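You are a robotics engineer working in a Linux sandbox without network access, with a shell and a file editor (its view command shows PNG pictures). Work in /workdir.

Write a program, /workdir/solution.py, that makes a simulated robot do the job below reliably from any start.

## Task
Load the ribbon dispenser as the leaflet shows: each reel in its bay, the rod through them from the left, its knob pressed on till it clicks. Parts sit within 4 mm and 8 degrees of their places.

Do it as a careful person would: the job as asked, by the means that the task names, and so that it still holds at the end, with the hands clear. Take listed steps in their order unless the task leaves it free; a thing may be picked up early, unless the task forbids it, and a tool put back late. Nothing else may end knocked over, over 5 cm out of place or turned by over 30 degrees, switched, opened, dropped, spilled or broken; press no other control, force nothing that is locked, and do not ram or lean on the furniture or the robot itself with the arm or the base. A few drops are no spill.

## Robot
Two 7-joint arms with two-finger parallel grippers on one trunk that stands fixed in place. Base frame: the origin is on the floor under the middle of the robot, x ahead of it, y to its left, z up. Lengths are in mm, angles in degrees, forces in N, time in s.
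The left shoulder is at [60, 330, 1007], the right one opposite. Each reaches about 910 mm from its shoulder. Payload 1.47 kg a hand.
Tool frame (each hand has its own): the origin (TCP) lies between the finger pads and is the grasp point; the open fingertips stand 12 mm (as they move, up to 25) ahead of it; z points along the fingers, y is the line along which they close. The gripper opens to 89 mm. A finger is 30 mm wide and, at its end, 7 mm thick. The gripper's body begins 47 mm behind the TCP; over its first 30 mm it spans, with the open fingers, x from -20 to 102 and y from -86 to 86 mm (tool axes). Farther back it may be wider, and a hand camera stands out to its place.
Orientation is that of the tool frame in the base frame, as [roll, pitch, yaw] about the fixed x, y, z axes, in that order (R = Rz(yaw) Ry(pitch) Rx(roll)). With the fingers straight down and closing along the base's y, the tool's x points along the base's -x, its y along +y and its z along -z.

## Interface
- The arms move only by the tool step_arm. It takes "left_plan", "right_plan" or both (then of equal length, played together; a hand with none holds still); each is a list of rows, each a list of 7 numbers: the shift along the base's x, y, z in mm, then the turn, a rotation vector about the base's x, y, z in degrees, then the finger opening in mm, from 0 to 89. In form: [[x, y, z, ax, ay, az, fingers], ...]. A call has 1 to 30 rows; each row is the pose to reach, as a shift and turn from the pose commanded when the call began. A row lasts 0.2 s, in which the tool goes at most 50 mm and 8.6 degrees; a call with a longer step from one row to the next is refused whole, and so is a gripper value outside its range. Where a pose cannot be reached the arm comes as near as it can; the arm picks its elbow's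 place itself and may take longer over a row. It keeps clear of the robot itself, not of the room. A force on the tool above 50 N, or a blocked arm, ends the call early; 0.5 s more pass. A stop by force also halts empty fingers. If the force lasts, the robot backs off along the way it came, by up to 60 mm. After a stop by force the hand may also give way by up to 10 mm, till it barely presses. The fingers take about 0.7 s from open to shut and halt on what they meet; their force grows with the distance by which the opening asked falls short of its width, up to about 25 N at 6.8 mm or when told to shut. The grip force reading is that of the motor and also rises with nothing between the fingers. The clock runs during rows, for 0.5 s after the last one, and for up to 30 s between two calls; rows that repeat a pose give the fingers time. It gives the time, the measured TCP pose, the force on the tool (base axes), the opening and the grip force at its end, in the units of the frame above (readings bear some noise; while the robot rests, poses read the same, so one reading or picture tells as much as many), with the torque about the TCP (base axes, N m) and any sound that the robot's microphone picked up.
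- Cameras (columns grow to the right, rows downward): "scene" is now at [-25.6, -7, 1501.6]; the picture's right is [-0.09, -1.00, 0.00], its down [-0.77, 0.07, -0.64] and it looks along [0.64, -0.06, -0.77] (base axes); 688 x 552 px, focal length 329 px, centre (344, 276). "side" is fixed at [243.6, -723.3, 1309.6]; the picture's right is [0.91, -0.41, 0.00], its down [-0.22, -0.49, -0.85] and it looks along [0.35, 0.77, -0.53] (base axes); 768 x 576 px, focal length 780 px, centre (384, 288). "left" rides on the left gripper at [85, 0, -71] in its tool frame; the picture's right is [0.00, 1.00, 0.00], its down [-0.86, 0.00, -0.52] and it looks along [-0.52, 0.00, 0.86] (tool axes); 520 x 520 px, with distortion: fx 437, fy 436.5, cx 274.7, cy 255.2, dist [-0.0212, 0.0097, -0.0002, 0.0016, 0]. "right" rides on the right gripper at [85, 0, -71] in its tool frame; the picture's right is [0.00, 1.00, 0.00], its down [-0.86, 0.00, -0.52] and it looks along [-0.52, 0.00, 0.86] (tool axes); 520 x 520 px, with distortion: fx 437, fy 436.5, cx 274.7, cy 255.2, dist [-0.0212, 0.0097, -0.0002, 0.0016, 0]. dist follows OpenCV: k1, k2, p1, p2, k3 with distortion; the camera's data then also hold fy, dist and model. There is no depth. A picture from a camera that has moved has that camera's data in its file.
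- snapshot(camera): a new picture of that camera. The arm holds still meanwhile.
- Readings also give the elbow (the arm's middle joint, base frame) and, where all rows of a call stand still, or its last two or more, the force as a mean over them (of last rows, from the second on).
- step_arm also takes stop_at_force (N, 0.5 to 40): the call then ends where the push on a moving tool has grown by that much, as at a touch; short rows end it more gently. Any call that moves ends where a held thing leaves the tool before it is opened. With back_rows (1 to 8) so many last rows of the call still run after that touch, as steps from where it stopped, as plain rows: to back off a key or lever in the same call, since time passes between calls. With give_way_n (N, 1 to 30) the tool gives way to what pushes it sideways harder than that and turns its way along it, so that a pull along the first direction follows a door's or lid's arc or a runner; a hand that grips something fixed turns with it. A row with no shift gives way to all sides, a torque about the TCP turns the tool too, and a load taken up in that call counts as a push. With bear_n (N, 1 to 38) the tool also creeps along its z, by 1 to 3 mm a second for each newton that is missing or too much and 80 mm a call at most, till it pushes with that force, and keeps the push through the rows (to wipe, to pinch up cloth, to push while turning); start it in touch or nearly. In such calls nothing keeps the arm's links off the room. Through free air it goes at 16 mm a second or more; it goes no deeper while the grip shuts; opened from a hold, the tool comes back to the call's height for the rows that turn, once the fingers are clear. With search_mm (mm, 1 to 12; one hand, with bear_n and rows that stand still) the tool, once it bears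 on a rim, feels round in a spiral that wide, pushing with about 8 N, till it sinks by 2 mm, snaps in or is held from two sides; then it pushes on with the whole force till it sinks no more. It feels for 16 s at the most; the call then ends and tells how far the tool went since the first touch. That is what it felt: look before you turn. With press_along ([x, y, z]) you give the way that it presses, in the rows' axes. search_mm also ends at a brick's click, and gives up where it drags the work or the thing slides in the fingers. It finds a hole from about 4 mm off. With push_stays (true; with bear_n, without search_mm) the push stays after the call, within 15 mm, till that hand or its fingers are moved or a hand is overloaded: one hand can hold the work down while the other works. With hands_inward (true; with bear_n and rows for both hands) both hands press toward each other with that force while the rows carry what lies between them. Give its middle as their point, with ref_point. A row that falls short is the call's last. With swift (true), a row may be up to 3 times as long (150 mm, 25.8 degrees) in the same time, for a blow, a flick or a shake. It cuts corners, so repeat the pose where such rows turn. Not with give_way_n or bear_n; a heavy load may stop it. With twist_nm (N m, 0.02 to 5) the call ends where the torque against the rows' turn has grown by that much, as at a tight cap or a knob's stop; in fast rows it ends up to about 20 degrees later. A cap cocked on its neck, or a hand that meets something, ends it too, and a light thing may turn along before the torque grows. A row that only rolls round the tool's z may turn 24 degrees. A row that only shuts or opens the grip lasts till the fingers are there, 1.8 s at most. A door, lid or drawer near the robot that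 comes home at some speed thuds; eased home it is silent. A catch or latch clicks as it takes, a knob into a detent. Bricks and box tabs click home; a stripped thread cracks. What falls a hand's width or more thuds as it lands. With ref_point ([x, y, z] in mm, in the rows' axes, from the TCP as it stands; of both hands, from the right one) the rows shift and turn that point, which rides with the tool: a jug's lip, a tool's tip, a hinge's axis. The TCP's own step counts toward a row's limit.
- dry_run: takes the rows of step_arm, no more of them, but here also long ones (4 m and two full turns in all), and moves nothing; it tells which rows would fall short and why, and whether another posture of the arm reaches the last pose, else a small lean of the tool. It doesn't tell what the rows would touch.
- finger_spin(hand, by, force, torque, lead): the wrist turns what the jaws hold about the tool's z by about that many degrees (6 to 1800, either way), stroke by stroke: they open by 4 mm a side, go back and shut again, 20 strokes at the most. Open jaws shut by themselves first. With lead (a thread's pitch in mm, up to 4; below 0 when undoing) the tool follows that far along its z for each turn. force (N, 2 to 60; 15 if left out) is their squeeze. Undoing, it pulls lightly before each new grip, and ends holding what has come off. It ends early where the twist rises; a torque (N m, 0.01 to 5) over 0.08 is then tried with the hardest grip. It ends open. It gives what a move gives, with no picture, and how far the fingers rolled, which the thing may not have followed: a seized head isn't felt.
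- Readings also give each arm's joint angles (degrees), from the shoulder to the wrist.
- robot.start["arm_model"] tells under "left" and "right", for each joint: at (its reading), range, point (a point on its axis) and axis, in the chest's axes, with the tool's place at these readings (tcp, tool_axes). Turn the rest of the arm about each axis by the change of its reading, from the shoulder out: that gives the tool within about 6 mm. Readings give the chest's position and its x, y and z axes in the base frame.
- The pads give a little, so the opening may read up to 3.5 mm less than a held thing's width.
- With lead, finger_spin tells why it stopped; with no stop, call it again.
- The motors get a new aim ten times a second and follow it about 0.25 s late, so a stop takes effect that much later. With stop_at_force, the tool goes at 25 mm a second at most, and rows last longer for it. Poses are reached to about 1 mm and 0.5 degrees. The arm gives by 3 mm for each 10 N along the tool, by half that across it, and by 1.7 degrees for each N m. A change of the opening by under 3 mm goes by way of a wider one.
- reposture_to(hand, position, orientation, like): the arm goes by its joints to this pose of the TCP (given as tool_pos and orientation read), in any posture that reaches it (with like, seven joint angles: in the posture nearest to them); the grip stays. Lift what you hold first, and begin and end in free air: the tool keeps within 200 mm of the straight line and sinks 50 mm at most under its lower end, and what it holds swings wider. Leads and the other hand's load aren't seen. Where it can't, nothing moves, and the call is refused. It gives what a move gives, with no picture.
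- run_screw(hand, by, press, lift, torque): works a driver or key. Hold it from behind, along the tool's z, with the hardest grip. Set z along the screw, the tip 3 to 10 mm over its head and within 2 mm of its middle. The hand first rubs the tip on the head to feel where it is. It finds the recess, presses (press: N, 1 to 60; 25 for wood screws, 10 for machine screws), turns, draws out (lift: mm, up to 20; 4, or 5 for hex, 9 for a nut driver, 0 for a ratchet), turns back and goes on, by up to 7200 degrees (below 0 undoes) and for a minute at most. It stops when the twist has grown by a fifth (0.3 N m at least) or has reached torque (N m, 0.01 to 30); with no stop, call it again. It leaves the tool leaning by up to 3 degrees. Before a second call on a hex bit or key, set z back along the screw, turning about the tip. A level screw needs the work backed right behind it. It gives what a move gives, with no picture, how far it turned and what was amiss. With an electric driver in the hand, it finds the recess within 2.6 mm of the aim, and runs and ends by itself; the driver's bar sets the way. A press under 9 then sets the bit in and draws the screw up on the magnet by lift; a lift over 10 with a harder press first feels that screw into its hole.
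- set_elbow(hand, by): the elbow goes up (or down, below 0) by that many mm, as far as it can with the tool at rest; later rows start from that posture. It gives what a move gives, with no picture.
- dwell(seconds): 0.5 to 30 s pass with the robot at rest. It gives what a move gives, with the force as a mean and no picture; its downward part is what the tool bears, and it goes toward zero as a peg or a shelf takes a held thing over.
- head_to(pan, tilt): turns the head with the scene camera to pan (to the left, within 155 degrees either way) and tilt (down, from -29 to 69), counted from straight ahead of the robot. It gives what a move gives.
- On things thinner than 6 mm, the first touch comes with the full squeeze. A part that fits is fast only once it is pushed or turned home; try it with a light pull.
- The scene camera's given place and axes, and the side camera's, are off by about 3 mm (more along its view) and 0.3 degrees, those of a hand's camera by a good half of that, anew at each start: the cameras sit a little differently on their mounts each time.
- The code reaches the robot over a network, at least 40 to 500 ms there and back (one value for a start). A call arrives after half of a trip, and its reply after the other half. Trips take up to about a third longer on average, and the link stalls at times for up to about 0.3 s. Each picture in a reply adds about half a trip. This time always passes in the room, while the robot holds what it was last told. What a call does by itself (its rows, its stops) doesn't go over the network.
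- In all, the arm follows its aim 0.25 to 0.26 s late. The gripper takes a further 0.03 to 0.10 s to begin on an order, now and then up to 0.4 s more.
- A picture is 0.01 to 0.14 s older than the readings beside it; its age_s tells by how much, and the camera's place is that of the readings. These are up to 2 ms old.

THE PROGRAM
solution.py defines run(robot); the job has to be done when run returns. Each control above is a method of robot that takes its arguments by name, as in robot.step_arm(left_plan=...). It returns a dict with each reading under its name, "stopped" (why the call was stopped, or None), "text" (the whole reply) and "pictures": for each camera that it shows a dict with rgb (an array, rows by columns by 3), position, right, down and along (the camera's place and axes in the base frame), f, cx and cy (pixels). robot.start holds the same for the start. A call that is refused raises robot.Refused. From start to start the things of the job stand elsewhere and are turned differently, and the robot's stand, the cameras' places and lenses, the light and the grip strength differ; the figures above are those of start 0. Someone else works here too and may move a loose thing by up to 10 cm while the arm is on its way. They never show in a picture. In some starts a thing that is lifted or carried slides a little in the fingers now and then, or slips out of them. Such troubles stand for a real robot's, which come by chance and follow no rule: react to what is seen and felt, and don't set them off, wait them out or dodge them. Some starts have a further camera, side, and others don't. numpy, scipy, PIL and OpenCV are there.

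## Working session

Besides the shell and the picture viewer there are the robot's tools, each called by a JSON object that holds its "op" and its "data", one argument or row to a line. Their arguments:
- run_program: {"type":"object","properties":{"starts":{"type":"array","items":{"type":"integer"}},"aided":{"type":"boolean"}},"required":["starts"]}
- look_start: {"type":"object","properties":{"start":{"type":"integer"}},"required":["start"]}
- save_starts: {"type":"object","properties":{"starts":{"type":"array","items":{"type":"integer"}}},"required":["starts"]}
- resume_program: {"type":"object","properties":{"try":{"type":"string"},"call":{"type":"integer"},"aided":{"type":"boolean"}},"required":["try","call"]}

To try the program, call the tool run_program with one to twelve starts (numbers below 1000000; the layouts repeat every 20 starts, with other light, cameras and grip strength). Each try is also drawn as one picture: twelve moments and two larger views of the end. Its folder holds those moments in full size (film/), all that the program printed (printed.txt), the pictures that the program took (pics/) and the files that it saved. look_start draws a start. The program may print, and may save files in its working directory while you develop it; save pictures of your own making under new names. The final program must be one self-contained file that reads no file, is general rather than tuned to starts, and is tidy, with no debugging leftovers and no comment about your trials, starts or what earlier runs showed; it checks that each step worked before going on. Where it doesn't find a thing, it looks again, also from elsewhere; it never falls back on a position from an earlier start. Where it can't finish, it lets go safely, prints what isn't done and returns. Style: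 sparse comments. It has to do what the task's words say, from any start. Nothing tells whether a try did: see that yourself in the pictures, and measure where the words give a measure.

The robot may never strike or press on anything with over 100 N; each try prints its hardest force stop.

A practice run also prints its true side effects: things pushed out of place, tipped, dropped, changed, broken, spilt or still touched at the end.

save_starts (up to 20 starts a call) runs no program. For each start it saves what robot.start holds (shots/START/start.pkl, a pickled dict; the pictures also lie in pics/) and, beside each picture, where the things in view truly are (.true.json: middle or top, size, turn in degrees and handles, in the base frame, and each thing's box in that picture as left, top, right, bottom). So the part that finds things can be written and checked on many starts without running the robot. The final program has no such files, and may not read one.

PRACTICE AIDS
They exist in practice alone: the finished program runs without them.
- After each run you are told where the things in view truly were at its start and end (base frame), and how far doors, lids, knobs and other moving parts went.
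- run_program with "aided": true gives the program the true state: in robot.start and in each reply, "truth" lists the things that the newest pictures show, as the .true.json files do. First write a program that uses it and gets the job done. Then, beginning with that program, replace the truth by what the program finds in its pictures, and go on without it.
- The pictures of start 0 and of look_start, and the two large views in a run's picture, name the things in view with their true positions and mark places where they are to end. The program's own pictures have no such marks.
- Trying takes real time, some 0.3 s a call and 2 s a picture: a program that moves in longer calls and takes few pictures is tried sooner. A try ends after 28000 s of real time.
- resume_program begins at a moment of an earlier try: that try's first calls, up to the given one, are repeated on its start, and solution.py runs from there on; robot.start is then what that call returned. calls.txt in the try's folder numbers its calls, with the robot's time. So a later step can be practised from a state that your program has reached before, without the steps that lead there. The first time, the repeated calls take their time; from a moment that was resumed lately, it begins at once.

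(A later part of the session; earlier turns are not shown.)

```bash
cd /workdir; sed -n 1,560p solution.py
```

```text
"""Loads the ribbon dispenser: three reels into their bays, the rod from the left, then the knob."""
import collections
import contextlib
import functools
import itertools

import cv2
import numpy as np
from scipy.spatial import ConvexHull
from scipy.spatial.transform import Rotation

X, Y, Z = np.eye(3)
TABLE, CELL = 740.0, 4
GRID = np.arange(330, 900, CELL), np.arange(-600, 500, CELL)

# The stand's x runs from its left wall to its right one; the x of a round part is its axis.
WALL, HOLE, SEAT = 54.5, 52.0, 49.5
REEL, KNOB, SHAFT = 27.0, 11.0, 4.0
SHOULDER, TIP = 12.0, 138.5
HOME = TIP - SHOULDER

# Where fingers close on a part: the middle along its axis, half the length they may cover, and their gap.
Hold = collections.namedtuple('Hold', 'x span width by_ends')


class Trouble(Exception):
    pass


# A useless picture can also upset the arithmetic on it.
FAULTS = Trouble, ValueError, ArithmeticError, LookupError, cv2.error


def turn(v):
    return cv2.Rodrigues(np.radians(np.asarray(v, float)))[0]


def angles(R):
    return Rotation.from_matrix(R).as_rotvec(degrees=True)


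def wrap(a):
    return (a + 180) % 360 - 180


def size(v):
    return np.linalg.norm(v, axis=-1)


def unit(v):
    return v / (size(v)[..., None] + 1e-9)


def heading(v):
    return np.degrees(np.arctan2(v[1], v[0]))


def between(a, b):
    return np.degrees(np.arctan2(size(np.cross(a, b)), a @ b))


def swing(a, b):
    """The least rotation that takes direction a to direction b."""
    return turn(unit(np.cross(a, b)) * between(a, b))


def lattice(*ranges):
    return np.stack(np.meshgrid(*ranges, indexing='ij'), -1).reshape(-1, len(ranges))


CELLS = lattice(*GRID, [TABLE])


class Pose:
    def __init__(self, p=(0, 0, 0), R=np.eye(3)):
        self.p, self.R = np.array(p, float), np.array(R, float)

    def __matmul__(self, other):
        if isinstance(other, Pose):
            return Pose(self @ other.p, self.R @ other.R)
        return np.asarray(other, float) @ self.R.T + self.p

    def __add__(self, shift):
        return Pose(self.p + shift, self.R)

    def inv(self):
        return Pose(-self.p @ self.R, self.R.T)

    def nudged(self, step):
        return Pose(self.p + step[:3], turn(step[3:]) @ self.R)

    def step_to(self, other):
        return np.r_[other.p - self.p, angles(other.R @ self.R.T)]

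    def near(self, other, mm, degrees):
        step = self.step_to(other)
        return size(step[:3]) < mm and size(step[3:]) < degrees

    @property
    def axis(self):
        return self.R[:, 0]

    @property
    def yaw(self):
        return heading(self.axis)


def cell(points):
    return tuple(np.searchsorted(GRID[i][:-1], points[..., i] - CELL / 2) for i in (0, 1))


def flat(p, yaw):
    return Pose(p, turn(yaw * Z))


class Shape:
    """Convex solids, with points along the edges that a camera can see on them."""

    def __init__(self, step=2.0):
        self.step = step
        self.solids, self.cones = [], []
        self.points = self.tangents = self.corners = self.skin = self.moat = np.zeros((0, 3))

    def add(self, points, tangents):
        self.points = np.r_[self.points, points]
        self.tangents = np.r_[self.tangents, np.broadcast_to(tangents, points.shape)]

    def spread(self, a, b):
        n = max(1, int(size(b - a) / self.step + 0.3))
        return a + np.outer((np.arange(n) + 0.5) / n, b - a)

    def line(self, a, b):
        a, b = np.array(a, float), np.array(b, float)
        self.add(self.spread(a, b), unit(b - a))

    def ring(self, x, r, z=0.0, n=None):
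        n = n or int(6.3 * r / self.step) + 6
        t = np.arange(n) * 2 * np.pi / n
        c, s = np.cos(t), np.sin(t)
        return np.c_[np.full(n, x), r * c, z + r * s], np.c_[0 * t, -s, c]

    def solid(self, corners):
        self.solids.append(np.unique(ConvexHull(corners).equations.round(5), axis=0))
        self.corners = np.r_[self.corners, corners]

    def prism(self, x0, x1, outline, edges=True):
        a, b = (np.c_[np.full(len(outline), x), outline] for x in (x0, x1))
        self.solid(np.r_[a, b])
        for i in range(len(outline) if edges else 0):
            for p, q in ((a[i - 1], a[i]), (b[i - 1], b[i]), (a[i], b[i])):
                if max(p[2], q[2]) > 0:
                    self.line(p, q)

    def box(self, x0, x1, y0, y1, z0, z1, edges=True):
        self.prism(x0, x1, [(y0, z0), (y1, z0), (y1, z1), (y0, z1)], edges)

    def lathe(self, profile, rings):
        self.solid(np.vstack([self.ring(x, r, n=20)[0] for x, r in profile]))
        self.cones += list(zip(profile, profile[1:]))
        for i in rings:
            self.add(*self.ring(*profile[i]))

    def edges(self, eye):
        """Fixed edges, and the outlines of round surfaces as seen from eye."""
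        points, tangents = [self.points], [self.tangents]
        for (x0, r0), (x1, r1) in self.cones:
            c = (r0 + (eye[0] - x0) * (r1 - r0) / (x1 - x0)) / (size(eye[1:]) + 1e-9)
            if abs(c) < 1:
                for t in np.arctan2(eye[2], eye[1]) + np.array([-1, 1]) * np.arccos(c):
                    out = np.array([0, np.cos(t), np.sin(t)])
                    a, b = x0 * X + r0 * out, x1 * X + r1 * out
                    points.append(self.spread(a, b))
                    tangents.append(np.broadcast_to(unit(b - a), points[-1].shape))
        return np.vstack(points), np.vstack(tangents)

    def hides(self, eye, points, grow=-0.25):
        hidden = np.zeros(len(points), bool)
        for planes in self.solids:
            start = planes[:, :3] @ eye + planes[:, 3] - grow
            rate = (points - eye) @ planes[:, :3].T + 1e-9
            t = -start / rate
            hidden |= np.where(rate < 0, t, 0).max(1) < np.where(rate > 0, t, 1).min(1)
        return hidden

    def distance(self, points):
        return min((points @ s[:, :3].T + s[:, 3]).max(1).min() for s in self.solids)


class Body:
    """A thing of the job; one that is held or loaded rides with its carrier."""

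    level, half, tilt, sure, berth, height = False, 11.0, 10, 0.42, 0.0, 50.0
    headings = 20, 50, -10, 90, -50, -90, 130, 170, -160, -130

    def __init__(self, name, step):
        self.name, self.shape = name, Shape(step)
        self.local, self.carrier, self.hold, self.cramped, self.laid = None, None, None, False, []

    @property
    def pose(self):
        return self.carrier.pose @ self.local if self.carrier else self.local

    @pose.setter
    def pose(self, pose):
        self.local = self.carrier.pose.inv() @ pose if self.carrier else pose

    @property
    def held(self):
        return bool(self.carrier) and (not isinstance(self.carrier, Body) or self.carrier.held)

    @property
    def holds(self):
        return Hold(0, self.half, round(2 * self.radius), False), Hold(0, 0.7 * self.radius, round(2 * self.half), True)

    @property
    def width(self):
        return self.hold.width

    def ride(self, carrier):
        pose, self.carrier = self.pose, carrier
        self.pose = pose

    def drop(self):
        x, y, z = self.pose.p
        self.pose = flat((x, y, TABLE if self.level else min(z, TABLE + HOLE)), self.pose.yaw)


class Stand(Body):
    level, radius, middle, sure, height, tint = True, 45.0, 25.0, 0.35, 75.0, (0.21, -0.33, 0.09, 0.13)

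    def __init__(self):
        super().__init__('stand', 2.5)
        s = self.shape
        s.box(-68, 68, -42, 42, 0, 13)
        for side, divider in ((-1, -23.3), (1, 15.35)):
            s.box(side * 44.5, side * WALL, -19.8, 19.8, 13, 67.7)
            rail = [(9.2, 13), (30, 13), (30, 35.3), (26.1, 35.3), (9.2, 21.1)]
            s.prism(-44.4, 44.4, np.array(rail) * (side, 1))
            s.box(divider - 1.4, divider + 1.4, -30, 30, 13, 41.7)
            for x in (44.5, WALL):
                s.add(*s.ring(side * x, 5.8, HOLE))
        self.foot = lattice(np.linspace(-68, 68, 9), np.linspace(-42, 42, 5), [0])
        s.skin = np.r_[lattice(np.linspace(-62, 62, 9), [-36, 36], [11]),
                       lattice([-51, 51], [-14, 0, 14], [25, 66])]

    def lies(self):
        return [(turn(yaw * Z), [0.0]) for yaw in range(0, 360, 6)]


class Leaflet(Body):
    level, radius, middle, berth, tint = True, 130.0, 130.0, 11.0, (0.04, -0.08, 0.1, 0.12)

    def __init__(self):
        super().__init__('leaflet', 8.0)
        s = self.shape
        s.prism(-210, 210, [(0, 0), (143, 265), (195, 265), (195, 0)], edges=False)
        face = [(-209, 0, 1), (-209, 143, 265), (209, 143, 265), (209, 0, 1)]
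        for i in range(4):
            s.line(face[i - 1], face[i])
        s.skin = np.array([(x, 143 * t, 265 * t) for x, t in lattice(np.linspace(-195, 195, 9), [0.04, 0.45, 0.95])])


class Reel(Body):
    radius, middle, perch, sunk, berth, height = REEL, 35.0, 32.0, 17.0, 1.2, 74.0

    def __init__(self, name, width, bay, tint):
        super().__init__(name, 2.5)
        self.half, self.place, self.tint = width / 2, Pose((bay, 0, SEAT)), tint
        s, inner = self.shape, self.half - 1.5
        for side in (-1, 1):
            s.lathe(sorted([(side * self.half, REEL), (side * inner, REEL)]), [0, 1])
            for r in (5.7, 8.8, 16):
                s.add(*s.ring(side * self.half, r))
        s.lathe([(-inner, 24.2), (inner, 24.2)], [0, 1])
        s.skin = np.vstack([s.ring(x * inner, 22, n=12)[0] for x in (-1, 0, 1)])

    def lies(self):
        rolling = [(turn(yaw * Z), [27, 38, 50, 64, 92]) for yaw in range(0, 180, 10)]
        leaning = [(turn(yaw * Z) @ turn(pitch * Y), [30, 48, 66, 84])
                   for yaw in range(0, 360, 20) for pitch in (25, 55)]
        return rolling + leaning + [(turn(90 * Y), self.half + np.array([0, 12, 24, 42, 66]))]


class Rod(Body):
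    radius, middle, perch, sunk, tint, tilt = KNOB, 22.0, 23.0, 1.5, (0.03, -0.05, 0.06, 0.08), 20
    place, headings = Pose((-WALL - SHOULDER, 0, HOLE - 0.5)), (-90, -60, -120, -30, -150, 90, 60, 120)
    holds = Hold(0, 11, 22, False), Hold(62, 20, 8, False), Hold(112, 12, 8, False)

    def __init__(self):
        super().__init__('rod', 2.5)
        s = self.shape
        s.lathe([(-12, 7.8), (-9.3, KNOB), (9.3, KNOB), (SHOULDER, 7.8)], [0, 1, 2, 3])
        s.lathe([(SHOULDER, SHAFT), (TIP - 6.4, SHAFT), (TIP, 1.8)], [])
        s.add(*s.ring(TIP, 1.8, n=16))
        s.skin = np.r_[s.ring(-6, 7, n=6)[0], s.ring(6, 7, n=6)[0], np.outer(np.linspace(20, 130, 12), X)]
        s.moat = np.r_[lattice(np.linspace(25, 125, 6), [-9, 9], [0]), lattice([-6, 6], [-16, 16], [0])]

    def lies(self):
        slopes = ((1.5, [12, 26, 51]), (-14, [12]), (12, [36]))
        return [(turn(yaw * Z) @ turn(pitch * Y), heights) for yaw in range(0, 360, 3) for pitch, heights in slopes]


class Knob(Body):
    """Its hole opens toward its x."""

    radius, middle, perch, sunk, sure, tint = KNOB, 20.0, 16.0, 6.0, 0.36, (-0.68, -0.03, 0.2, 0.1)
    place = flat((WALL + 13.5, 0, HOLE - 0.7), 180)

    def __init__(self):
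        super().__init__('knob', 1.5)
        s = self.shape
        s.lathe([(-12, 8.1), (-9.1, KNOB), (9.1, KNOB), (12, 8.1)], [0, 1, 2, 3])
        s.skin = np.r_[s.ring(-8, 8.5, n=8)[0], s.ring(8, 8.5, n=8)[0]]

    def lies(self):
        rolling = [(turn(yaw * Z), [11, 23, 51]) for yaw in range(0, 180, 15)]
        leaning = [(turn(yaw * Z) @ turn(45 * Y), [14]) for yaw in range(0, 360, 20)]
        return rolling + leaning + [(turn(90 * Y), [12, 22])]


class Camera:
    """How a camera is off its given place, and its colour cast; till these are measured, it is rough."""

    def __init__(self, rough=False):
        self.error, self.tinge, self.rough = Pose(), np.zeros(2), rough


class View:
    """One picture, with the means to find and measure bodies in it."""

    def __init__(self, picture, camera, given, bodies, hands):
        self.camera, self.given, self.bodies, self.hands = camera, given, bodies, hands
        self.f = np.array([picture['f'], picture.get('fy', picture['f'])], float)
        self.c = np.array([picture['cx'], picture['cy']], float)
        rgb = np.asarray(picture['rgb'], np.float32)
        self.extent = np.array(rgb.shape[1::-1])
        if 'dist' in picture:
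            K = np.r_[np.c_[np.diag(self.f), self.c], [Z]]
            maps = cv2.initUndistortRectifyMap(K, np.array(picture['dist'], float), None, K,
                                               rgb.shape[1::-1], cv2.CV_32FC1)
            rgb = cv2.remap(rgb, *maps, cv2.INTER_CUBIC, borderMode=cv2.BORDER_REPLICATE).clip(0, 255)
        self.light = cv2.GaussianBlur((rgb / 255) ** 2.2, (0, 0), 0.7)
        log = np.log(cv2.GaussianBlur(rgb, (0, 0), 0.9) + 10)
        self.chroma, self.bright = log[..., ::2] - log[..., 1:2] - camera.tinge, log.mean(2)
        self.colours = {}

    @property
    def pose(self):
        return self.given @ self.camera.error

    def project(self, points):
        q = self.pose.inv() @ points
        return q[..., :2] / np.maximum(q[..., 2:], 1) * self.f + self.c

    def cast(self, pixel, z):
        pose = self.pose
        ray = pose.R @ np.r_[(pixel - self.c) / self.f, 1]
        return pose.p + ray * (z - pose.p[2]) / min(ray[2], -0.05)

    def scale(self, point):
        return self.f[0] / max((self.pose.inv() @ point)[2], 50)

    def sample(self, image, uv):
        u, v = np.clip(np.round(uv), 0, self.extent - 1).astype(int).T
        return image[v, u]

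    def shows(self, points, *but):
        eye, uv = self.pose.p, self.project(points)
        seen = ((uv > 5) & (uv < self.extent - 6)).all(1)
        covers = [(b.shape, b.pose, -0.25) for b in self.bodies if b.local and b not in but]
        for shape, pose, grow in covers + [(shape, pose, 1.5) for shape, pose in self.hands]:
            back = pose.inv()
            seen[seen] = ~shape.hides(back @ eye, back @ points[seen], grow)
        return seen

    def probe(self, image, body, points):
        points = body.pose @ points
        return self.sample(image, self.project(points[self.shows(points, body)]))

    def outline(self, body, pose, alone=False):
        """The body's edge points that should show, their pixels and their normals in the picture."""
        eye = pose.inv() @ self.pose.p
        points, tangents = body.shape.edges(eye)
        seen = ~body.shape.hides(eye, points)
        if not alone:
            seen[seen] = self.shows(pose @ points[seen], body)
        points, ahead = pose @ points[seen], pose @ (points + 0.1 * tangents)[seen]
        uv = self.project(points)
        return points, uv, unit(self.project(ahead) - uv)[:, ::-1] * (-1, 1)

    def edges(self, uv, normal, reach):
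        """How far along each normal the four clearest edges lie, and how clear they are."""
        offsets = np.arange(-reach - 1.5, reach + 1.6, 0.5)
        profile = 0
        for aside in (-1.5, 0, 1.5):
            at = (uv + aside * normal[:, ::-1] * (-1, 1))[:, None] + offsets[:, None] * normal[:, None]
            at = at.astype(np.float32)
            profile += cv2.remap(self.light, at[..., 0], at[..., 1], cv2.INTER_CUBIC,
                                 borderMode=cv2.BORDER_REPLICATE)
        slope = size(profile[:, 2:] - profile[:, :-2])
        before, here, after = slope[:, :-2], slope[:, 1:-1], slope[:, 2:]
        contrast = here / (size(profile[:, 2:-2]) + 0.1)
        clear = np.where((here >= before) & (here > after), contrast / (contrast + 0.08), 0)
        exact = offsets[2:-2] + 0.25 * np.clip((before - after) / (before - 2 * here + after - 1e-9), -1, 1)
        best = np.argsort(-clear, 1)[:, :4]
        return np.take_along_axis(exact, best, 1), np.take_along_axis(clear, best, 1)

    def colour(self, tint):
        """How like a tint each pixel is: log red/green, log blue/green, and the spread of both."""
        if tint not in self.colours:
            like = np.clip(2 - size((self.chroma - tint[:2]) / tint[2:]), 0, 1)
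            if size(tint[:2]) < 0.2:
                like *= np.clip((self.bright - np.percentile(self.bright, 80) + 0.9) * 2, 0, 1)
            self.colours[tint] = like.astype(np.float32)
        return self.colours[tint]

    def table(self, near):
        """The pixels that have the colour of the table top round a point."""
        cells = lattice(*[np.arange(-120, 121, 6)] * 2, [0]) + (*near[:2], TABLE)
        chroma = self.sample(self.chroma, self.project(cells[self.shows(cells)]))
        if len(chroma) < 50:
            raise Trouble('the table does not show')
        greenest = chroma[chroma[:, 0] <= np.percentile(chroma[:, 0], 40)]
        return size((self.chroma - np.median(greenest, 0)) / (0.08, 0.12)) < 1

    def vacancy(self, target):
        """A test for points near target: do they keep clear of all that shows and has no model?"""
        table = self.table(target.pose.p)
        known = [b for b in self.bodies if b is target or b.local and (b.level or b.carrier)]

        def bare(points):
            uv = self.project(points)
            free = self.sample(table, uv) | ((uv < 0) | (uv > self.extent)).any(1)
            for shape, pose in [(b.shape, b.pose) for b in known] + self.hands:
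                free[~free] = shape.hides(pose.inv() @ self.pose.p, pose.inv() @ points[~free], 3)
            return free

        def vacant(points):
            for share in (0, 0.5, 1):
                points = points[~bare(points - share * np.outer(points[:, 2] - TABLE, Z))]
            return len(points) < 3
        return vacant

    def match(self, body):
        """From 0 to 1: how well the picture bears out the body's pose."""
        _, uv, normal = self.outline(body, body.pose)
        skin, moat = (self.probe(self.colour(body.tint), body, points) for points in (body.shape.skin, body.shape.moat))
        if len(uv) < 15 or not body.level and (body.pose @ body.shape.corners)[:, 2].min() < TABLE - 8:
            return 0.0
        offset, clear = self.edges(uv, normal, 2)
        tinted = min(1, 0.3 + 1.4 * (skin.sum() + 0.5) / (len(skin) + 1))
        apart = 1 - 0.5 * moat.sum() / (len(moat) + 1)
        return (clear * np.exp(-0.5 * offset ** 2)).max(1).mean() * tinted * apart

    def spots(self, body, near, within, most):
        """Places on the table where there is a patch of the body's colour and size."""
        family = [b for b in self.bodies if body in (b, b.carrier)]
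        like, r = np.max([self.colour(b.tint) for b in family], 0), body.radius * self.scale(near)
        patch = cv2.GaussianBlur(like, (0, 0), 0.6 * r) - cv2.GaussianBlur(like, (0, 0), 1.5 * r)
        peaks = (patch > 0.06) & (patch >= cv2.dilate(patch, np.ones((int(r) * 2 + 1,) * 2)))
        v, u = np.nonzero(peaks)
        places = [self.cast(np.array([u[i], v[i]]), TABLE + body.middle) for i in np.argsort(-patch[v, u])]
        places = [p for p in places if size((p - near)[:2]) < within]
        return [p for p in places if self.shows(p[None] + 8 * Z, *family)[0]][:most]

    def evidence(self, body, blur):
        """Maps of edges in eight directions, and one of the body's colour."""
        feature = np.dstack([self.bright, 1.5 * self.chroma]).astype(np.float32)
        gx, gy = (cv2.Sobel(feature, cv2.CV_32F, *d) / 8 for d in ((1, 0), (0, 1)))
        along = [size(gx * np.cos(t) + gy * np.sin(t)) for t in np.arange(8) * np.pi / 8]
        maps, kernel = [], np.ones((int(blur) * 2 + 1,) * 2)
        for i in range(8):
            edge = np.maximum(along[i] - along[i - 4], 0).astype(np.float32)
            maps.append(cv2.GaussianBlur(cv2.dilate(edge / (edge + 0.03), kernel), (0, 0), blur))
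        return np.array(maps + [self.colour(body.tint)])

    def guesses(self, body, maps, spot, lies, span, step):
        """The best place round a spot for each way the body may lie."""
        camera, found = self.pose, []
        square = lattice(*[np.arange(-span, span + 0.1, step)] * 2, [0])
        for R, heights in lies:
            rise = body.middle if isinstance(body, Stand) else 0
            centres = [self.cast(self.project(spot), TABLE + h + rise) - rise * Z for h in heights]
            places = np.vstack([square + c for c in centres])
            pose = Pose(np.mean(centres, 0), R)
            points, _, normal = self.outline(body, pose, alone=True)
            skip = len(points) // 100 + 1
            kind = np.round(np.arctan2(normal[::skip, 1], normal[::skip, 0]) * 8 / np.pi).astype(int) % 8
            n, m = len(kind), len(body.shape.skin)
            spokes = (np.r_[points[::skip], pose @ body.shape.skin] - pose.p) @ camera.R
            q = (camera.inv() @ places).astype(np.float32)[:, None] + spokes.astype(np.float32)
            u, v = (np.clip(q[..., i] / q[..., 2] * self.f[i] + self.c[i] + 0.5, 0, self.extent[i] - 1).astype(int)
                    for i in (0, 1))
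            score = maps[np.r_[kind, [8] * m], v, u] @ np.r_[np.ones(n) / max(n, 1), np.full(m, 0.4 / m)]
            found.append((score.max(), Pose(places[score.argmax()], R)))
        return found

    def choose(self, body, guesses, reach, needed):
        before, best = body.local, (needed, None)
        for _, pose in sorted(guesses, key=lambda guess: -guess[0])[:6]:
            body.pose = pose
            fit([body], [self], (reach + 3, 4, 2))
            shown, whole = (len(self.outline(body, body.pose, alone)[0]) for alone in (False, True))
            if shown > whole / 4:
                best = max(best, (self.match(body), body.local), key=lambda pair: pair[0])
        body.local = best[1] or before
        return best[1] is not None

    def find(self, body, near, within, needed):
        step = 4.0 if body.level else 2.5
        blur = max(1.0, 0.5 * step * self.scale(near))
        maps, guesses = self.evidence(body, blur), []
        for spot in self.spots(body, near, within, 6 if isinstance(body, Rod) else 2):
            guesses += self.guesses(body, maps, spot, body.lies(), 0.7 * body.radius, step)
        return self.choose(body, guesses, max(3, 2 * blur), needed)

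    def find_near(self, body, rotations, needed):
        middle = body.pose.p
        lies = [(R, middle[2] - TABLE + np.array([-5, 0, 5])) for R in rotations]
        guesses = self.guesses(body, self.evidence(body, 3), middle, lies, 16, 2)
        return self.choose(body, guesses, 6, needed)

    def face(self, knob, radius):
        """A ring on the end of the knob that is toward the camera."""
        return knob.pose @ knob.shape.ring(12 * np.sign((knob.pose.inv() @ self.pose.p)[0]), radius)[0]

    def hole(self, knob):
        """Above 0 if that end is the one with the hole."""
        inner, outer = (self.sample(self.bright, self.project(self.face(knob, r))) for r in (2.5, 6.6))
        return np.median(outer) - np.median(inner) - 0.15

    def find_leaflet(self, leaflet, near):
        lies = [(turn(yaw * Z), [0.0]) for yaw in range(-105, -74, 3)]
        guesses = self.guesses(leaflet, self.evidence(leaflet, 1.5), near, lies, 220, 6)
        return self.choose(leaflet, guesses, 3, 0.4)


def best_step(J, offsets, clear, prior, moved, reach):
    """Of many starting points, the step that lays the most model edges on picture edges."""
    n, k = J.shape
    outer = (J[:, :, None] * J[:, None]).reshape(n, -1)
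    scatter = np.linalg.cholesky(np.linalg.inv(J.T @ J * k / n / (reach / 2) ** 2 + 4 * np.diag(prior)))
    steps = np.random.default_rng(0).normal(size=(60 if reach > 2 else 1, k)) @ scatter.T
    steps[0] = 0
    for width in np.geomspace(max(0.8, reach / 3), 0.7, 7):
        miss = (offsets - (steps @ J.T)[..., None]).astype(np.float32)
        like = clear * np.exp(-0.5 * (miss / np.float32(width)) ** 2)
        pick = like.argmax(2)[..., None]
        miss, weight = (np.take_along_axis(a, pick, 2)[..., 0] for a in (miss, like))
        stiffness = (weight @ outer).reshape(-1, k, k) + np.diag(prior)
        steps += np.linalg.solve(stiffness, ((weight * miss) @ J - prior * (moved + steps))[..., None])[..., 0]
    return steps[(weight.sum(1) - (moved + steps) ** 2 @ prior).argmax()]


def fit(bodies, views, reaches=(5, 3, 2), camera=None):
    """Moves the bodies, and the camera on its mount if one is given, till model and picture edges agree."""
    n = 6 * len(bodies)
    rough = not camera and any(view.camera.rough for view in views)
    slack = [(20, 20, 4 if rough else 0.001, 0.001, 0.001, 20) if b.level else (10, 10, 10, 8, 8, 8) for b in bodies]
    for body in bodies:
```

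```bash
cd /workdir; sed -n 560,1090p solution.py
```

```text
    for body in bodies:
        if body.level and not rough:
            body.drop()
    prior = 1 / np.r_[np.ravel(slack), [2.5] * 3 + [0.2] * 3 if camera else []] ** 2
    for reach in reaches:
        found = []
        for view, (i, body) in itertools.product(views, enumerate(bodies)):
            points, uv, normal = view.outline(body, body.pose)
            if len(uv):
                q, lean = view.pose.inv() @ points, normal * view.f
                pull = np.c_[lean, -(lean * q[:, :2]).sum(1) / q[:, 2]] / q[:, 2:]
                outer = pull @ view.pose.R.T
                J = np.zeros((len(uv), len(prior)))
                J[:, 6 * i:6 * i + 6] = np.c_[outer, np.radians(np.cross(points - body.pose.p, outer))]
                if view.camera is camera:
                    J[:, n:] = -np.c_[pull, np.radians(np.cross(q, pull))]
                found.append((J, *view.edges(uv, normal, reach)))
        if not found:
            return
        moved = np.r_[np.zeros(n), Pose().step_to(camera.error) if camera else []]
        step = best_step(*map(np.vstack, zip(*found)), prior, moved, reach)
        for body, pose in [(b, b.pose.nudged(step[6 * i:6 * i + 6])) for i, b in enumerate(bodies)]:
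            body.pose = pose
        if camera:
            camera.error = camera.error @ Pose().nudged(step[n:])


def balance(body, views):
    """Measures the colour cast of a camera on a body that its views show."""
    camera = views[0].camera
    chroma = np.vstack([view.probe(view.chroma, body, body.shape.skin) for view in views])
    camera.tinge = np.clip(camera.tinge + np.median(chroma, 0) - body.tint[:2], -0.12, 0.12)


def fingertip(gap):
    return np.interp(gap, (0, 22, 54, 62, 75, 89), (24.5, 25, 22.2, 21, 17.5, 12))


def hand_boxes(gap):
    """The gripper as boxes in the tool frame; the first two are the ends of the fingers."""
    tip, y = fingertip(gap), gap / 2
    boxes = [(-15, 15, y, y + 7, tip - 22, tip), (-15, 15, y, y + 17, tip - 45, tip - 16),
             (-20, 20, y, y + 42, -80, tip - 45)]
    boxes = [(x0, x1, side * y0, side * y1, z0, z1) for x0, x1, y0, y1, z0, z1 in boxes for side in (1, -1)]
    return boxes + [(-40, 40, -50, 50, -110, -60), (-50, 50, -50, 50, -300, -100),
                    (-78, -40, -30, 30, -155, -95), (50, 102, -16, 16, -100, -55)]


def hand_shape(gap, parts):
    shape = Shape()
    for box in hand_boxes(gap)[:parts]:
        shape.box(*box, edges=False)
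    return shape


@functools.lru_cache(None)
def hand_points(gap):
    return np.vstack([lattice(*[np.linspace(a, b, int(abs(b - a) / (6 if i < 2 else 20)) + 2)
                                for a, b in np.reshape(box, (3, 2))]) for i, box in enumerate(hand_boxes(gap))])


def tool(yaw, tilt=0.0):
    """Fingers down with the camera toward yaw; tilt raises the camera's side."""
    return turn(yaw * Z) @ turn(-tilt * Y) @ np.diag([1.0, -1, -1])


def placing(grip, point, direction):
    """The tool pose that sets a part, held at grip, on point with its axis along direction."""
    tilt = wrap(2 * heading(grip.axis[::2])) / 2 if abs(grip.axis[1]) < 0.7 else 0
    R = tool(heading(direction) - heading(tool(0, tilt) @ grip.axis), tilt)
    R = swing(R @ grip.axis, direction) @ R
    return Pose(point - R @ grip.p, R)


def camera_pose(picture):
    axes = np.c_[picture['right'], picture['down'], picture['along']]
    return Pose(picture['position'], Rotation.from_matrix(axes).as_matrix())


class Link:
    """Calls the robot, keeps its latest readings and listens for a click."""

    def __init__(self, robot):
        self.robot, self.readings, self.clicked = robot, robot.start, False

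    def __call__(self, control, **arguments):
        try:
            reply = getattr(self.robot, control)(**arguments)
        except self.robot.Refused as refusal:
            raise Trouble(f'{control} was refused: {refusal}')
        if control != 'snapshot':
            self.readings = reply
        self.clicked |= any(sound in str(reply.get('heard')) for sound in ('snap', 'click'))
        return reply


class Arm:
    def __init__(self, link, name):
        self.link, self.name = link, name
        self.sense = 1 if name == 'right' else -1
        start = link.readings
        self.model = {key: np.array(value) for key, value in start['arm_model'][name].items()}
        self.chest = np.array(start['chest position'])
        self.shoulder = self.chest + self.model['point'][0]
        self.rest = Pose((350, -430 * self.sense, TABLE + 290), tool(70 * self.sense))
        self.camera = Camera(rough=True)
        self.mount = self.pose.inv() @ camera_pose(link('snapshot', camera=name)['pictures'][name])
        self.aim, self.opening, self.load, self.width, self.origin = self.pose, 89, None, 0, None

    def read(self, key):
        return np.array(self.link.readings[f'{self.name}_{key}'], float)

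    @property
    def pose(self):
        return Pose(self.read('tool_pos'), Rotation.from_euler('xyz', self.read('orientation'), True).as_matrix())

    @property
    def gap(self):
        return float(self.read('finger_gap'))

    @property
    def touches(self):
        return size(self.read('ft_force')) > 2.2

    @property
    def twisted(self):
        joints, (low, high) = self.read('joint angles'), self.model['range'].T
        return abs(joints[2]) > 60 or np.minimum(joints - low, high - joints).min() < 4

    def forward(self, joints):
        model, link, points, axes = self.model, Pose(self.chest), [], []
        for axis, point, angle in zip(unit(model['axis']), model['point'], joints - model['at']):
            points.append(link @ point)
            axes.append(link.R @ axis)
            R = turn(axis * angle)
            link = link @ Pose(point - R @ point, R)
        return link @ Pose(model['tcp'], model['tool_axes'].T), np.array(points), np.array(axes)

    def posture(self, goal):
        """Joint angles for goal with the elbow up, or None."""
        bearing = heading(goal.p - self.shoulder)
        joints = np.array([self.sense * bearing, 25, 0, 100, 0, 55, self.sense * wrap(bearing - goal.yaw)])
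        for _ in range(25):
            pose, points, axes = self.forward(joints)
            miss = pose.step_to(goal) * np.repeat([1, 3.5], 3)
            if size(miss) < 1:
                joints[6] = wrap(joints[6])
                return joints
            J = np.c_[np.radians(np.cross(axes, pose.p - points)), 3.5 * axes].T
            J[:, 2] = 0
            change = np.linalg.solve(J.T @ J + 0.03 * np.eye(7), J.T @ miss)
            joints += change * min(1, 20 / np.abs(change).max())
        return None

    def reaches(self, goal, spare=1.0):
        wrist = goal @ (-150 * Z) - self.shoulder
        joints, (low, high) = self.posture(goal + 15 * spare * unit(wrist)), self.model['range'].T
        return joints is not None and np.minimum(joints - low, high - joints).min() > 18 * spare

    def spin(self, pose, wrist=0.0):
        """The tool's yaw, counted so that the last joint never has to pass its stop."""
        middle = heading(pose.p - self.shoulder) - self.sense * wrist
        return middle + wrap(heading(np.cross(Z, pose.R[:, 1])) - middle)

    def path(self, start, goal, speed=28.0):
        first = self.spin(start, self.read('joint angles')[6] if start is self.aim else 0)
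        spin = self.spin(goal) - first
        if size(goal.p - start.p) < 80 and abs(wrap(spin)) < 15:
            spin = wrap(spin)
        upright = turn(-first * Z) @ start.R
        lean = angles(turn(-(first + spin) * Z) @ goal.R @ upright.T)
        n = int(max(size(goal.p - start.p) / speed, (abs(spin) + size(lean)) / 5.3)) + 1
        t = np.arange(1, n + 1) / n
        return [Pose(start.p + (goal.p - start.p) * s, turn((first + spin * s) * Z) @ turn(lean * s) @ upright)
                for s in t - 0.09 * np.sin(2 * np.pi * t)]

    def play(self, poses, **stops):
        """Runs through poses; tells whether it got to their end."""
        while poses:
            part, poses = poses[:30], poses[30:]
            rows = [[*map(float, self.aim.step_to(pose)), self.opening] for pose in part]
            stopped = self.link('step_arm', **{f'{self.name}_plan': rows}, **stops)['stopped']
            miss = part[-1].step_to(self.pose)
            short = size(miss[:3]) > 12 or size(miss[3:]) > 4
            self.aim = self.pose if stopped or short else part[-1]
            if stopped or short:
                if self.load:
                    self.link('dwell', seconds=0.5)
                    self.check_load()
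                return False
        return True

    def move(self, *goals):
        poses = [self.aim]
        for goal in goals:
            if size(poses[-1].step_to(goal)) > 0.5:
                poses += self.path(poses[-1], goal, 22 if self.load else 28)
        if not self.play(poses[1:] + poses[-1:] * 2):
            raise Trouble(f'the {self.name} arm was stopped on its way')
        self.aim = self.aim.nudged(0.5 * self.aim.step_to(self.pose))
        self.check_load()

    def settle(self, goal, within, across=np.zeros(3)):
        """Corrects the pose while the hand is free; along the direction across it has to be twice as exact."""
        for _ in range(8):
            miss = self.pose.step_to(goal)
            if self.touches or max(np.abs(miss[:3]).max(), 2 * abs(miss[:3] @ across), 1.6 * size(miss[3:])) < within:
                break
            if size(miss) > 6:
                self.move(goal)
            elif not self.play([self.aim.nudged(0.7 * miss)] * 2):
                raise Trouble(f'the {self.name} arm was stopped')

    def feel(self, shift, force=3.0, speed=2.0):
        """A straight move that ends at a touch; tells whether it went all the way."""
        n = int(size(shift) / speed) + 1
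        free = self.play([self.aim + shift * i / n for i in range(1, n + 1)], stop_at_force=force)
        self.check_load()
        return free

    def relax(self):
        """Takes back any push that the hand exerts."""
        self.play([self.pose] * 3)
        self.check_load()

    def fingers(self, opening):
        self.opening = opening
        if abs(self.gap - opening) > 2:
            self.play([self.aim] * 3)

    def take(self, body, width):
        self.fingers(0)
        if abs(self.gap - width) > 4:
            self.fingers(min(89, width + 22))
            raise Trouble(f'the fingers missed the {body.name}')
        body.ride(self)
        self.load, self.width, self.origin = body, self.gap, None

    def release(self, carrier=None):
        body, self.load = self.load, None
        body.ride(carrier)
        self.fingers(min(89, int(self.width) + 20))

    def check_load(self):
        if self.load and self.gap < max(self.width - 8, self.width / 2):
            body = self.load
            self.release()
            body.drop()
            raise Trouble(f'the {body.name} slipped out of the fingers')

    def straighten(self):
        """Takes the rest pose with the elbow up."""
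        orientation = Rotation.from_matrix(self.rest.R).as_euler('xyz', True)
        self.link('reposture_to', hand=self.name, position=self.rest.p.tolist(),
                  orientation=orientation.tolist(), like=self.posture(self.rest).tolist())
        self.aim = self.pose


class Workplace:
    """Looks for things, and moves the hands and what they hold among them."""

    def __init__(self, robot):
        self.link = Link(robot)
        self.arms = self.left, self.right = Arm(self.link, 'left'), Arm(self.link, 'right')
        self.stand, self.rod, self.knob, self.leaflet = Stand(), Rod(), Knob(), Leaflet()
        self.reels = [Reel('red reel', 18, -34.6, (0.92, 0.05, 0.25, 0.12)),
                      Reel('pink reel', 34, -4.0, (0.45, 0.12, 0.11, 0.09)),
                      Reel('purple reel', 26, 30.6, (0.26, 0.43, 0.11, 0.14))]
        self.bodies = [self.stand, *self.reels, self.rod, self.knob, self.leaflet]
        self.middle, self.tried, self.misses, self.setbacks = np.array([620, -50, TABLE + 25]), [], 0, 0
        self.head_camera, self.overview, self.distances, self.clutter = Camera(), None, None, None

    def other(self, arm):
        return self.left if arm is self.right else self.right

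    def nearest(self, point):
        return sorted(self.arms, key=lambda arm: size((arm.shoulder - point)[:2]))

    def loaded(self):
        return [body for body in self.bodies if body.carrier is self.stand]

    def on_axis(self, x, z=HOLE):
        return self.stand.pose @ (x, 0, z)

    def snap(self, arm=None):
        name = arm.name if arm else 'scene'
        self.link('dwell', seconds=0.5)
        picture = self.link('snapshot', camera=name)['pictures'][name]
        given = camera_pose(picture)
        if arm:
            given.p = arm.pose @ arm.mount.p
            arm.check_load()
        hands = [(hand_shape(a.gap, 6 if a is arm else 10), a.pose) for a in self.arms]
        return View(picture, arm.camera if arm else self.head_camera, given, self.bodies, hands)

    def points(self, arm, pose, gap=None):
        points, body = hand_points(round(arm.gap) if gap is None else gap), arm.load
        return pose @ (np.r_[points, body.local @ np.r_[body.shape.corners, body.shape.skin]] if body else points)

    def clear(self, points, margin, but=(), caution=1.0):
        for body in self.bodies:
            if body.local and body not in but and not body.held:
                near, needed = body.pose.inv() @ points, margin + caution * body.berth
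                near = near[size(near) < size(body.shape.corners).max() + needed]
                if len(near) and body.shape.distance(near) < needed:
                    return False
        return points[:, 2].min() > TABLE + min(margin, 2)

    def apart(self, points, arm, pose):
        return hand_shape(arm.gap, 10).distance(pose.inv() @ points) > 35

    def raised(self, arm, pose, extra=0):
        height = TABLE + (arm.load.height if arm.load else 95) + extra
        return pose + Z * max(0, height - self.points(arm, pose)[:, 2].min())

    def travel(self, arm, goal, alone=True):
        """Up as far as needed, across and gently down."""
        if alone:
            self.park(self.other(arm))
        for wary, back, extra in itertools.product((True, False), (0, -60, -130), (0, 20, 40, 80)):
            start, end = self.raised(arm, arm.aim, extra), self.raised(arm, goal, extra)
            stops = start, start + back * X, end + back * X, end
            way = arm.path(*stops[1:3], 12)
            if (all(self.clear(self.points(arm, pose), 5) for pose in way)
                    and all(arm.reaches(pose, 0.1) for pose in way[::4] if wary)):
                break
        else:
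            raise Trouble(f'there is no free way for the {arm.name} hand')
        if end.p[2] < goal.p[2] + 12:
            return arm.move(*stops, goal)
        arm.move(*stops)
        if not arm.feel(goal.p - arm.aim.p, 6, 5):
            raise Trouble(f'the {arm.name} hand met something on its way down')

    def untwist(self, arm):
        """Takes a twisted arm into the open without turning its hand, and straightens it there."""
        if arm.twisted:
            with contextlib.suppress(Trouble):
                self.travel(arm, Pose(arm.rest.p, arm.aim.R), alone=False)
            if arm.pose.p[2] > TABLE + 170:
                arm.straighten()

    def park(self, arm):
        self.unload(arm)
        self.untwist(arm)
        if size(arm.pose.step_to(arm.rest)) > 15:
            self.travel(arm, arm.rest, alone=False)
            if abs(arm.read('joint angles')[2]) > 20:
                arm.straighten()

    def look(self, arm, target, toward, distance=215, slope=58, beside=()):
        """A picture of target, taken looking toward a heading or as near to it as the arm can."""
        choices = []
        for aside, steeper, yaw in lattice(range(-180, 180, 15), (-10, 0, 12), range(-100, 101, 50)):
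            sight = turn((toward + aside) * Z) @ turn((slope + steeper) * Y) @ X
            R = tool(toward + aside + 180 + yaw)
            R = swing(R @ arm.mount.R[:, 2], sight) @ R
            cost = abs(aside) + abs(steeper) + between(R[:, 2], -Z)
            choices.append((cost, Pose(target - distance * sight - R @ arm.mount.p, R)))
        for _, pose in sorted(choices, key=lambda choice: choice[0]):
            points = self.points(arm, pose, 89)
            if (points[:, 2].min() > TABLE + 70 and self.clear(points, 15) and arm.reaches(pose)
                    and all(self.apart(points, self.other(arm), there) for there in beside)):
                arm.opening = 89
                self.travel(arm, pose, alone=not beside)
                return self.snap(arm)
        raise Trouble(f'the {arm.name} camera cannot get a view')

    def survey(self):
        """Pictures the table, and maps its edges and what is on it besides the stand."""
        for arm in self.arms:
            self.park(arm)
        view = self.overview = self.snap()
        if self.stand.local:
            back = self.stand.pose.inv()
            free = view.sample(view.table(self.stand.pose.p), view.project(CELLS))
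            free |= self.stand.shape.hides(back @ view.pose.p, back @ CELLS, 12)
            free = cv2.medianBlur(free.reshape(len(GRID[0]), -1).astype(np.uint8), 3)
            inward = np.cumsum(free, 0)
            self.clutter = (free == 0) & (inward > 5)
            # The table's front face looks like 20 mm more of its top.
            self.distances = CELL * cv2.distanceTransform(np.pad(free & (inward > 5), 1), cv2.DIST_L2, 5)[1:-1, 1:-1]

    def hints(self, body):
        """Where to look for a body: its last place, patches of its colour on the table, then all along it."""
        if body.local:
            yield body.pose.p[:2]
        around = lattice(*[range(-80, 81, 20)] * 2, [0])
        for _ in range(2):
            self.survey()
            spots = self.overview.spots(body, self.middle, 480, 6)
            yield from [spot[:2] for spot in spots if self.room(spot + around).any()][:2]
        yield from (self.middle + lattice([0], [150, -150, 0, 300, -300], [0]))[:, :2]

    def locate(self, body, hand=None, side=0):
        """Finds a body with a hand camera; gives the arm and its picture."""
        for n, hint in enumerate(self.hints(body), side + self.misses):
            spot = np.r_[hint, TABLE + body.middle]
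            for _ in range(2):
                arm = self.nearest(spot)[0]
                if hand and size((hand.shoulder - spot)[:2]) < 725:
                    arm = hand
                view = self.look(arm, spot, arm.sense * (-50, -130, 60)[n % 3], 230)
                if not self.search(body, view, spot):
                    break
                off, spot[:2] = size((body.pose.p - spot)[:2]), body.pose.p[:2]
                if off < 45:
                    return arm, view
        self.misses += 1
        raise Trouble(f'the {body.name} was not found')

    def search(self, body, view, spot):
        there = self.track(body, view)
        moved = view.find(body, spot, 170, view.match(body) + 0.02 if there else body.sure)
        if moved and body is self.stand:
            self.orient([view])
        return there or moved

    def likeliest(self, body, poses, views):
        """Of several poses of a body, takes the one that suits it and its contents best."""
        family, found = [b for b in self.bodies if body in (b, b.carrier)], []
        for body.pose in poses:
            fit([body], views)
            found.append((sum(view.match(b) for view in views for b in family), body.pose))
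        body.pose = max(found, key=lambda pair: pair[0])[1]

    def orient(self, views):
        self.likeliest(self.stand, [self.stand.pose @ flat((0, 0, 0), yaw) for yaw in (0, 180)], views)

    def track(self, body, view, reach=8):
        """Refits a body near where it should be; tells whether it is there."""
        if not body.local:
            return False
        before = body.local
        fit([body], [view], (reach, 5, 2))
        if view.match(body) > body.sure - 0.06 * body.local.near(before, 1.5, 1.5):
            return True
        body.local = before
        return False

    def follow(self, body, view, within=10):
        before = body.pose
        if not self.track(body, view, 14) or size(before.p - body.pose.p) > within:
            raise Trouble(f'the {body.name} is not where it was')

    def calibrate(self, arm):
        """Finds how the camera sits on the hand, from three views of the stand."""
        if not arm.camera.rough:
            return
        stand = self.stand
        seen, view = self.locate(stand, arm)
        found = [(view, stand.pose.p, view.match(stand))] if seen is arm else []
        for toward in (-50, -150, 80)[len(found):]:
            view = self.look(arm, self.on_axis(0, 25), arm.sense * (toward + 15 * (self.setbacks % 3)))
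            if not self.search(stand, view, self.on_axis(0, 25)):
                raise Trouble('the stand is not where it was')
            found.append((view, stand.pose.p, view.match(stand)))
        views, places, matches = zip(*found)
        unknowns = np.vstack([np.c_[X, Y, -view.pose.R] for view in views])
        x, y, *shift = np.linalg.lstsq(unknowns, np.ravel(np.array(places) - TABLE * Z), rcond=None)[0]
        stand.pose, arm.camera.error, arm.camera.rough = flat((x, y, TABLE), stand.pose.yaw), Pose(shift), False
        fit([stand], views, (5, 3, 2), arm.camera)
        self.orient(views)
        fit([stand], views, (4, 2), arm.camera)
        if any(view.match(stand) < max(stand.sure, match - 0.08) for view, match in zip(views, matches)):
            arm.camera = Camera(rough=True)
            raise Trouble('the views of the stand disagree')
        balance(stand, views)

    def room(self, points):
        return self.distances[cell(points)]

    def off_stand(self, points):
        return size(np.maximum(np.abs(self.stand.pose.inv() @ points)[..., :2] - (80, 42), 0))

    def space(self, points):
        return np.minimum(self.room(points), self.off_stand(points))

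    def stretch(self, points, arms=()):
        return np.max([size((points - arm.shoulder)[..., :2]) for arm in arms or self.arms], 0)

    def grips(self, body):
        """Tool poses that close across a round part's diameter, or on its ends; the firmest first."""
        pose, tip, choices = body.pose + body.hold.x * body.pose.axis, fingertip(body.width), []
        line, by_ends = np.linspace(-1, 1, 12) * body.hold.span, body.hold.by_ends
        lying = abs(pose.axis[2]) < 0.85
        if by_ends and not lying:
            return []
        pose.p[2] = max(pose.p[2], TABLE + SHAFT + 1)
        bottom = (pose @ body.shape.ring(0, body.radius)[0])[:, 2].min() - body.half * abs(pose.axis[2])
        floor = max(bottom, TABLE) + (body.sunk if lying and bottom > TABLE + 5 and not body.cramped else 2.5)
        across, deep = lattice(np.arange(-18, 18.1, 1.5), np.arange(-3, 19, 1.0)).T
        yaws = pose.yaw + 90 * by_ends + np.arange(0, 360, 180 if lying else 30)
        leans = (0, -12, 12) if body.cramped and lying and not by_ends else (0,)
        for yaw, tilt, lean in lattice(yaws, range(-30, 61, 10), leans):
            R = turn(lean * pose.axis) @ tool(yaw, tilt)
            along = pose.axis * (pose.axis @ R[:, 1])
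            R = swing(R[:, 1], unit(along if by_ends else R[:, 1] - along)) @ R
            x, _, z = X if by_ends else pose.axis @ R
            covered = (np.clip((16 - np.abs(across[:, None] + x * line)) / 2, 0, 1)
                       * np.clip((deep[:, None] - z * line + 1) / 7, 0, 1)).mean(1)
            places = pose.p - np.c_[across, 0 * deep, tip - deep] @ R.T
            lowest = places[:, 2] + tip * R[2, 2] - 15 * abs(R[2, 0]) - (body.width / 2 + 18) * abs(R[2, 1])
            awkward = 0.004 * abs(tilt - body.tilt) + 0.02 * abs(lean)
            worth = covered - awkward - 0.01 * np.abs(across) - 0.003 * np.abs(deep - 8)
            good = np.flatnonzero((lowest >= floor) & (covered > 0.25))
            while len(good):
                best = good[worth[good].argmax()]
                choices.append((worth[best], Pose(places[best], R)))
                good = good[size(places[good] - places[best]) > (2.5 if lying else 6)]
        return [pose for _, pose in sorted(choices, key=lambda choice: -choice[0])]

    def fits(self, body, pose, margin):
        """Whether the hand has room there, both shut on the body and opened."""
        shut, opened = (hand_points(gap) for gap in (body.width, body.width + 22))
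        housing, caution = pose @ opened[opened[:, 2] < -50], 0.2 if body.cramped else 1
        return (not self.clutter[cell(housing[housing[:, 2] < TABLE + 42])].any()
                and all(self.clear(pose @ points, margin, [body], caution) for points in (shut, opened)))

    def plan(self, arm, body, uses, suits):
        """A grip that suits, and is free here and at one of the tool poses that uses gives for it."""
        known, useless = {}, set()

        def reaches(pose):
            key = (*pose.R.round(1).ravel(), *pose.p // 50)
            if key not in known:
                known[key] = arm.reaches(pose, 0.8) and arm.reaches(self.raised(arm, pose), 0.4)
            return known[key]

        for pose in self.grips(body):
            grip = pose.inv() @ body.pose
```

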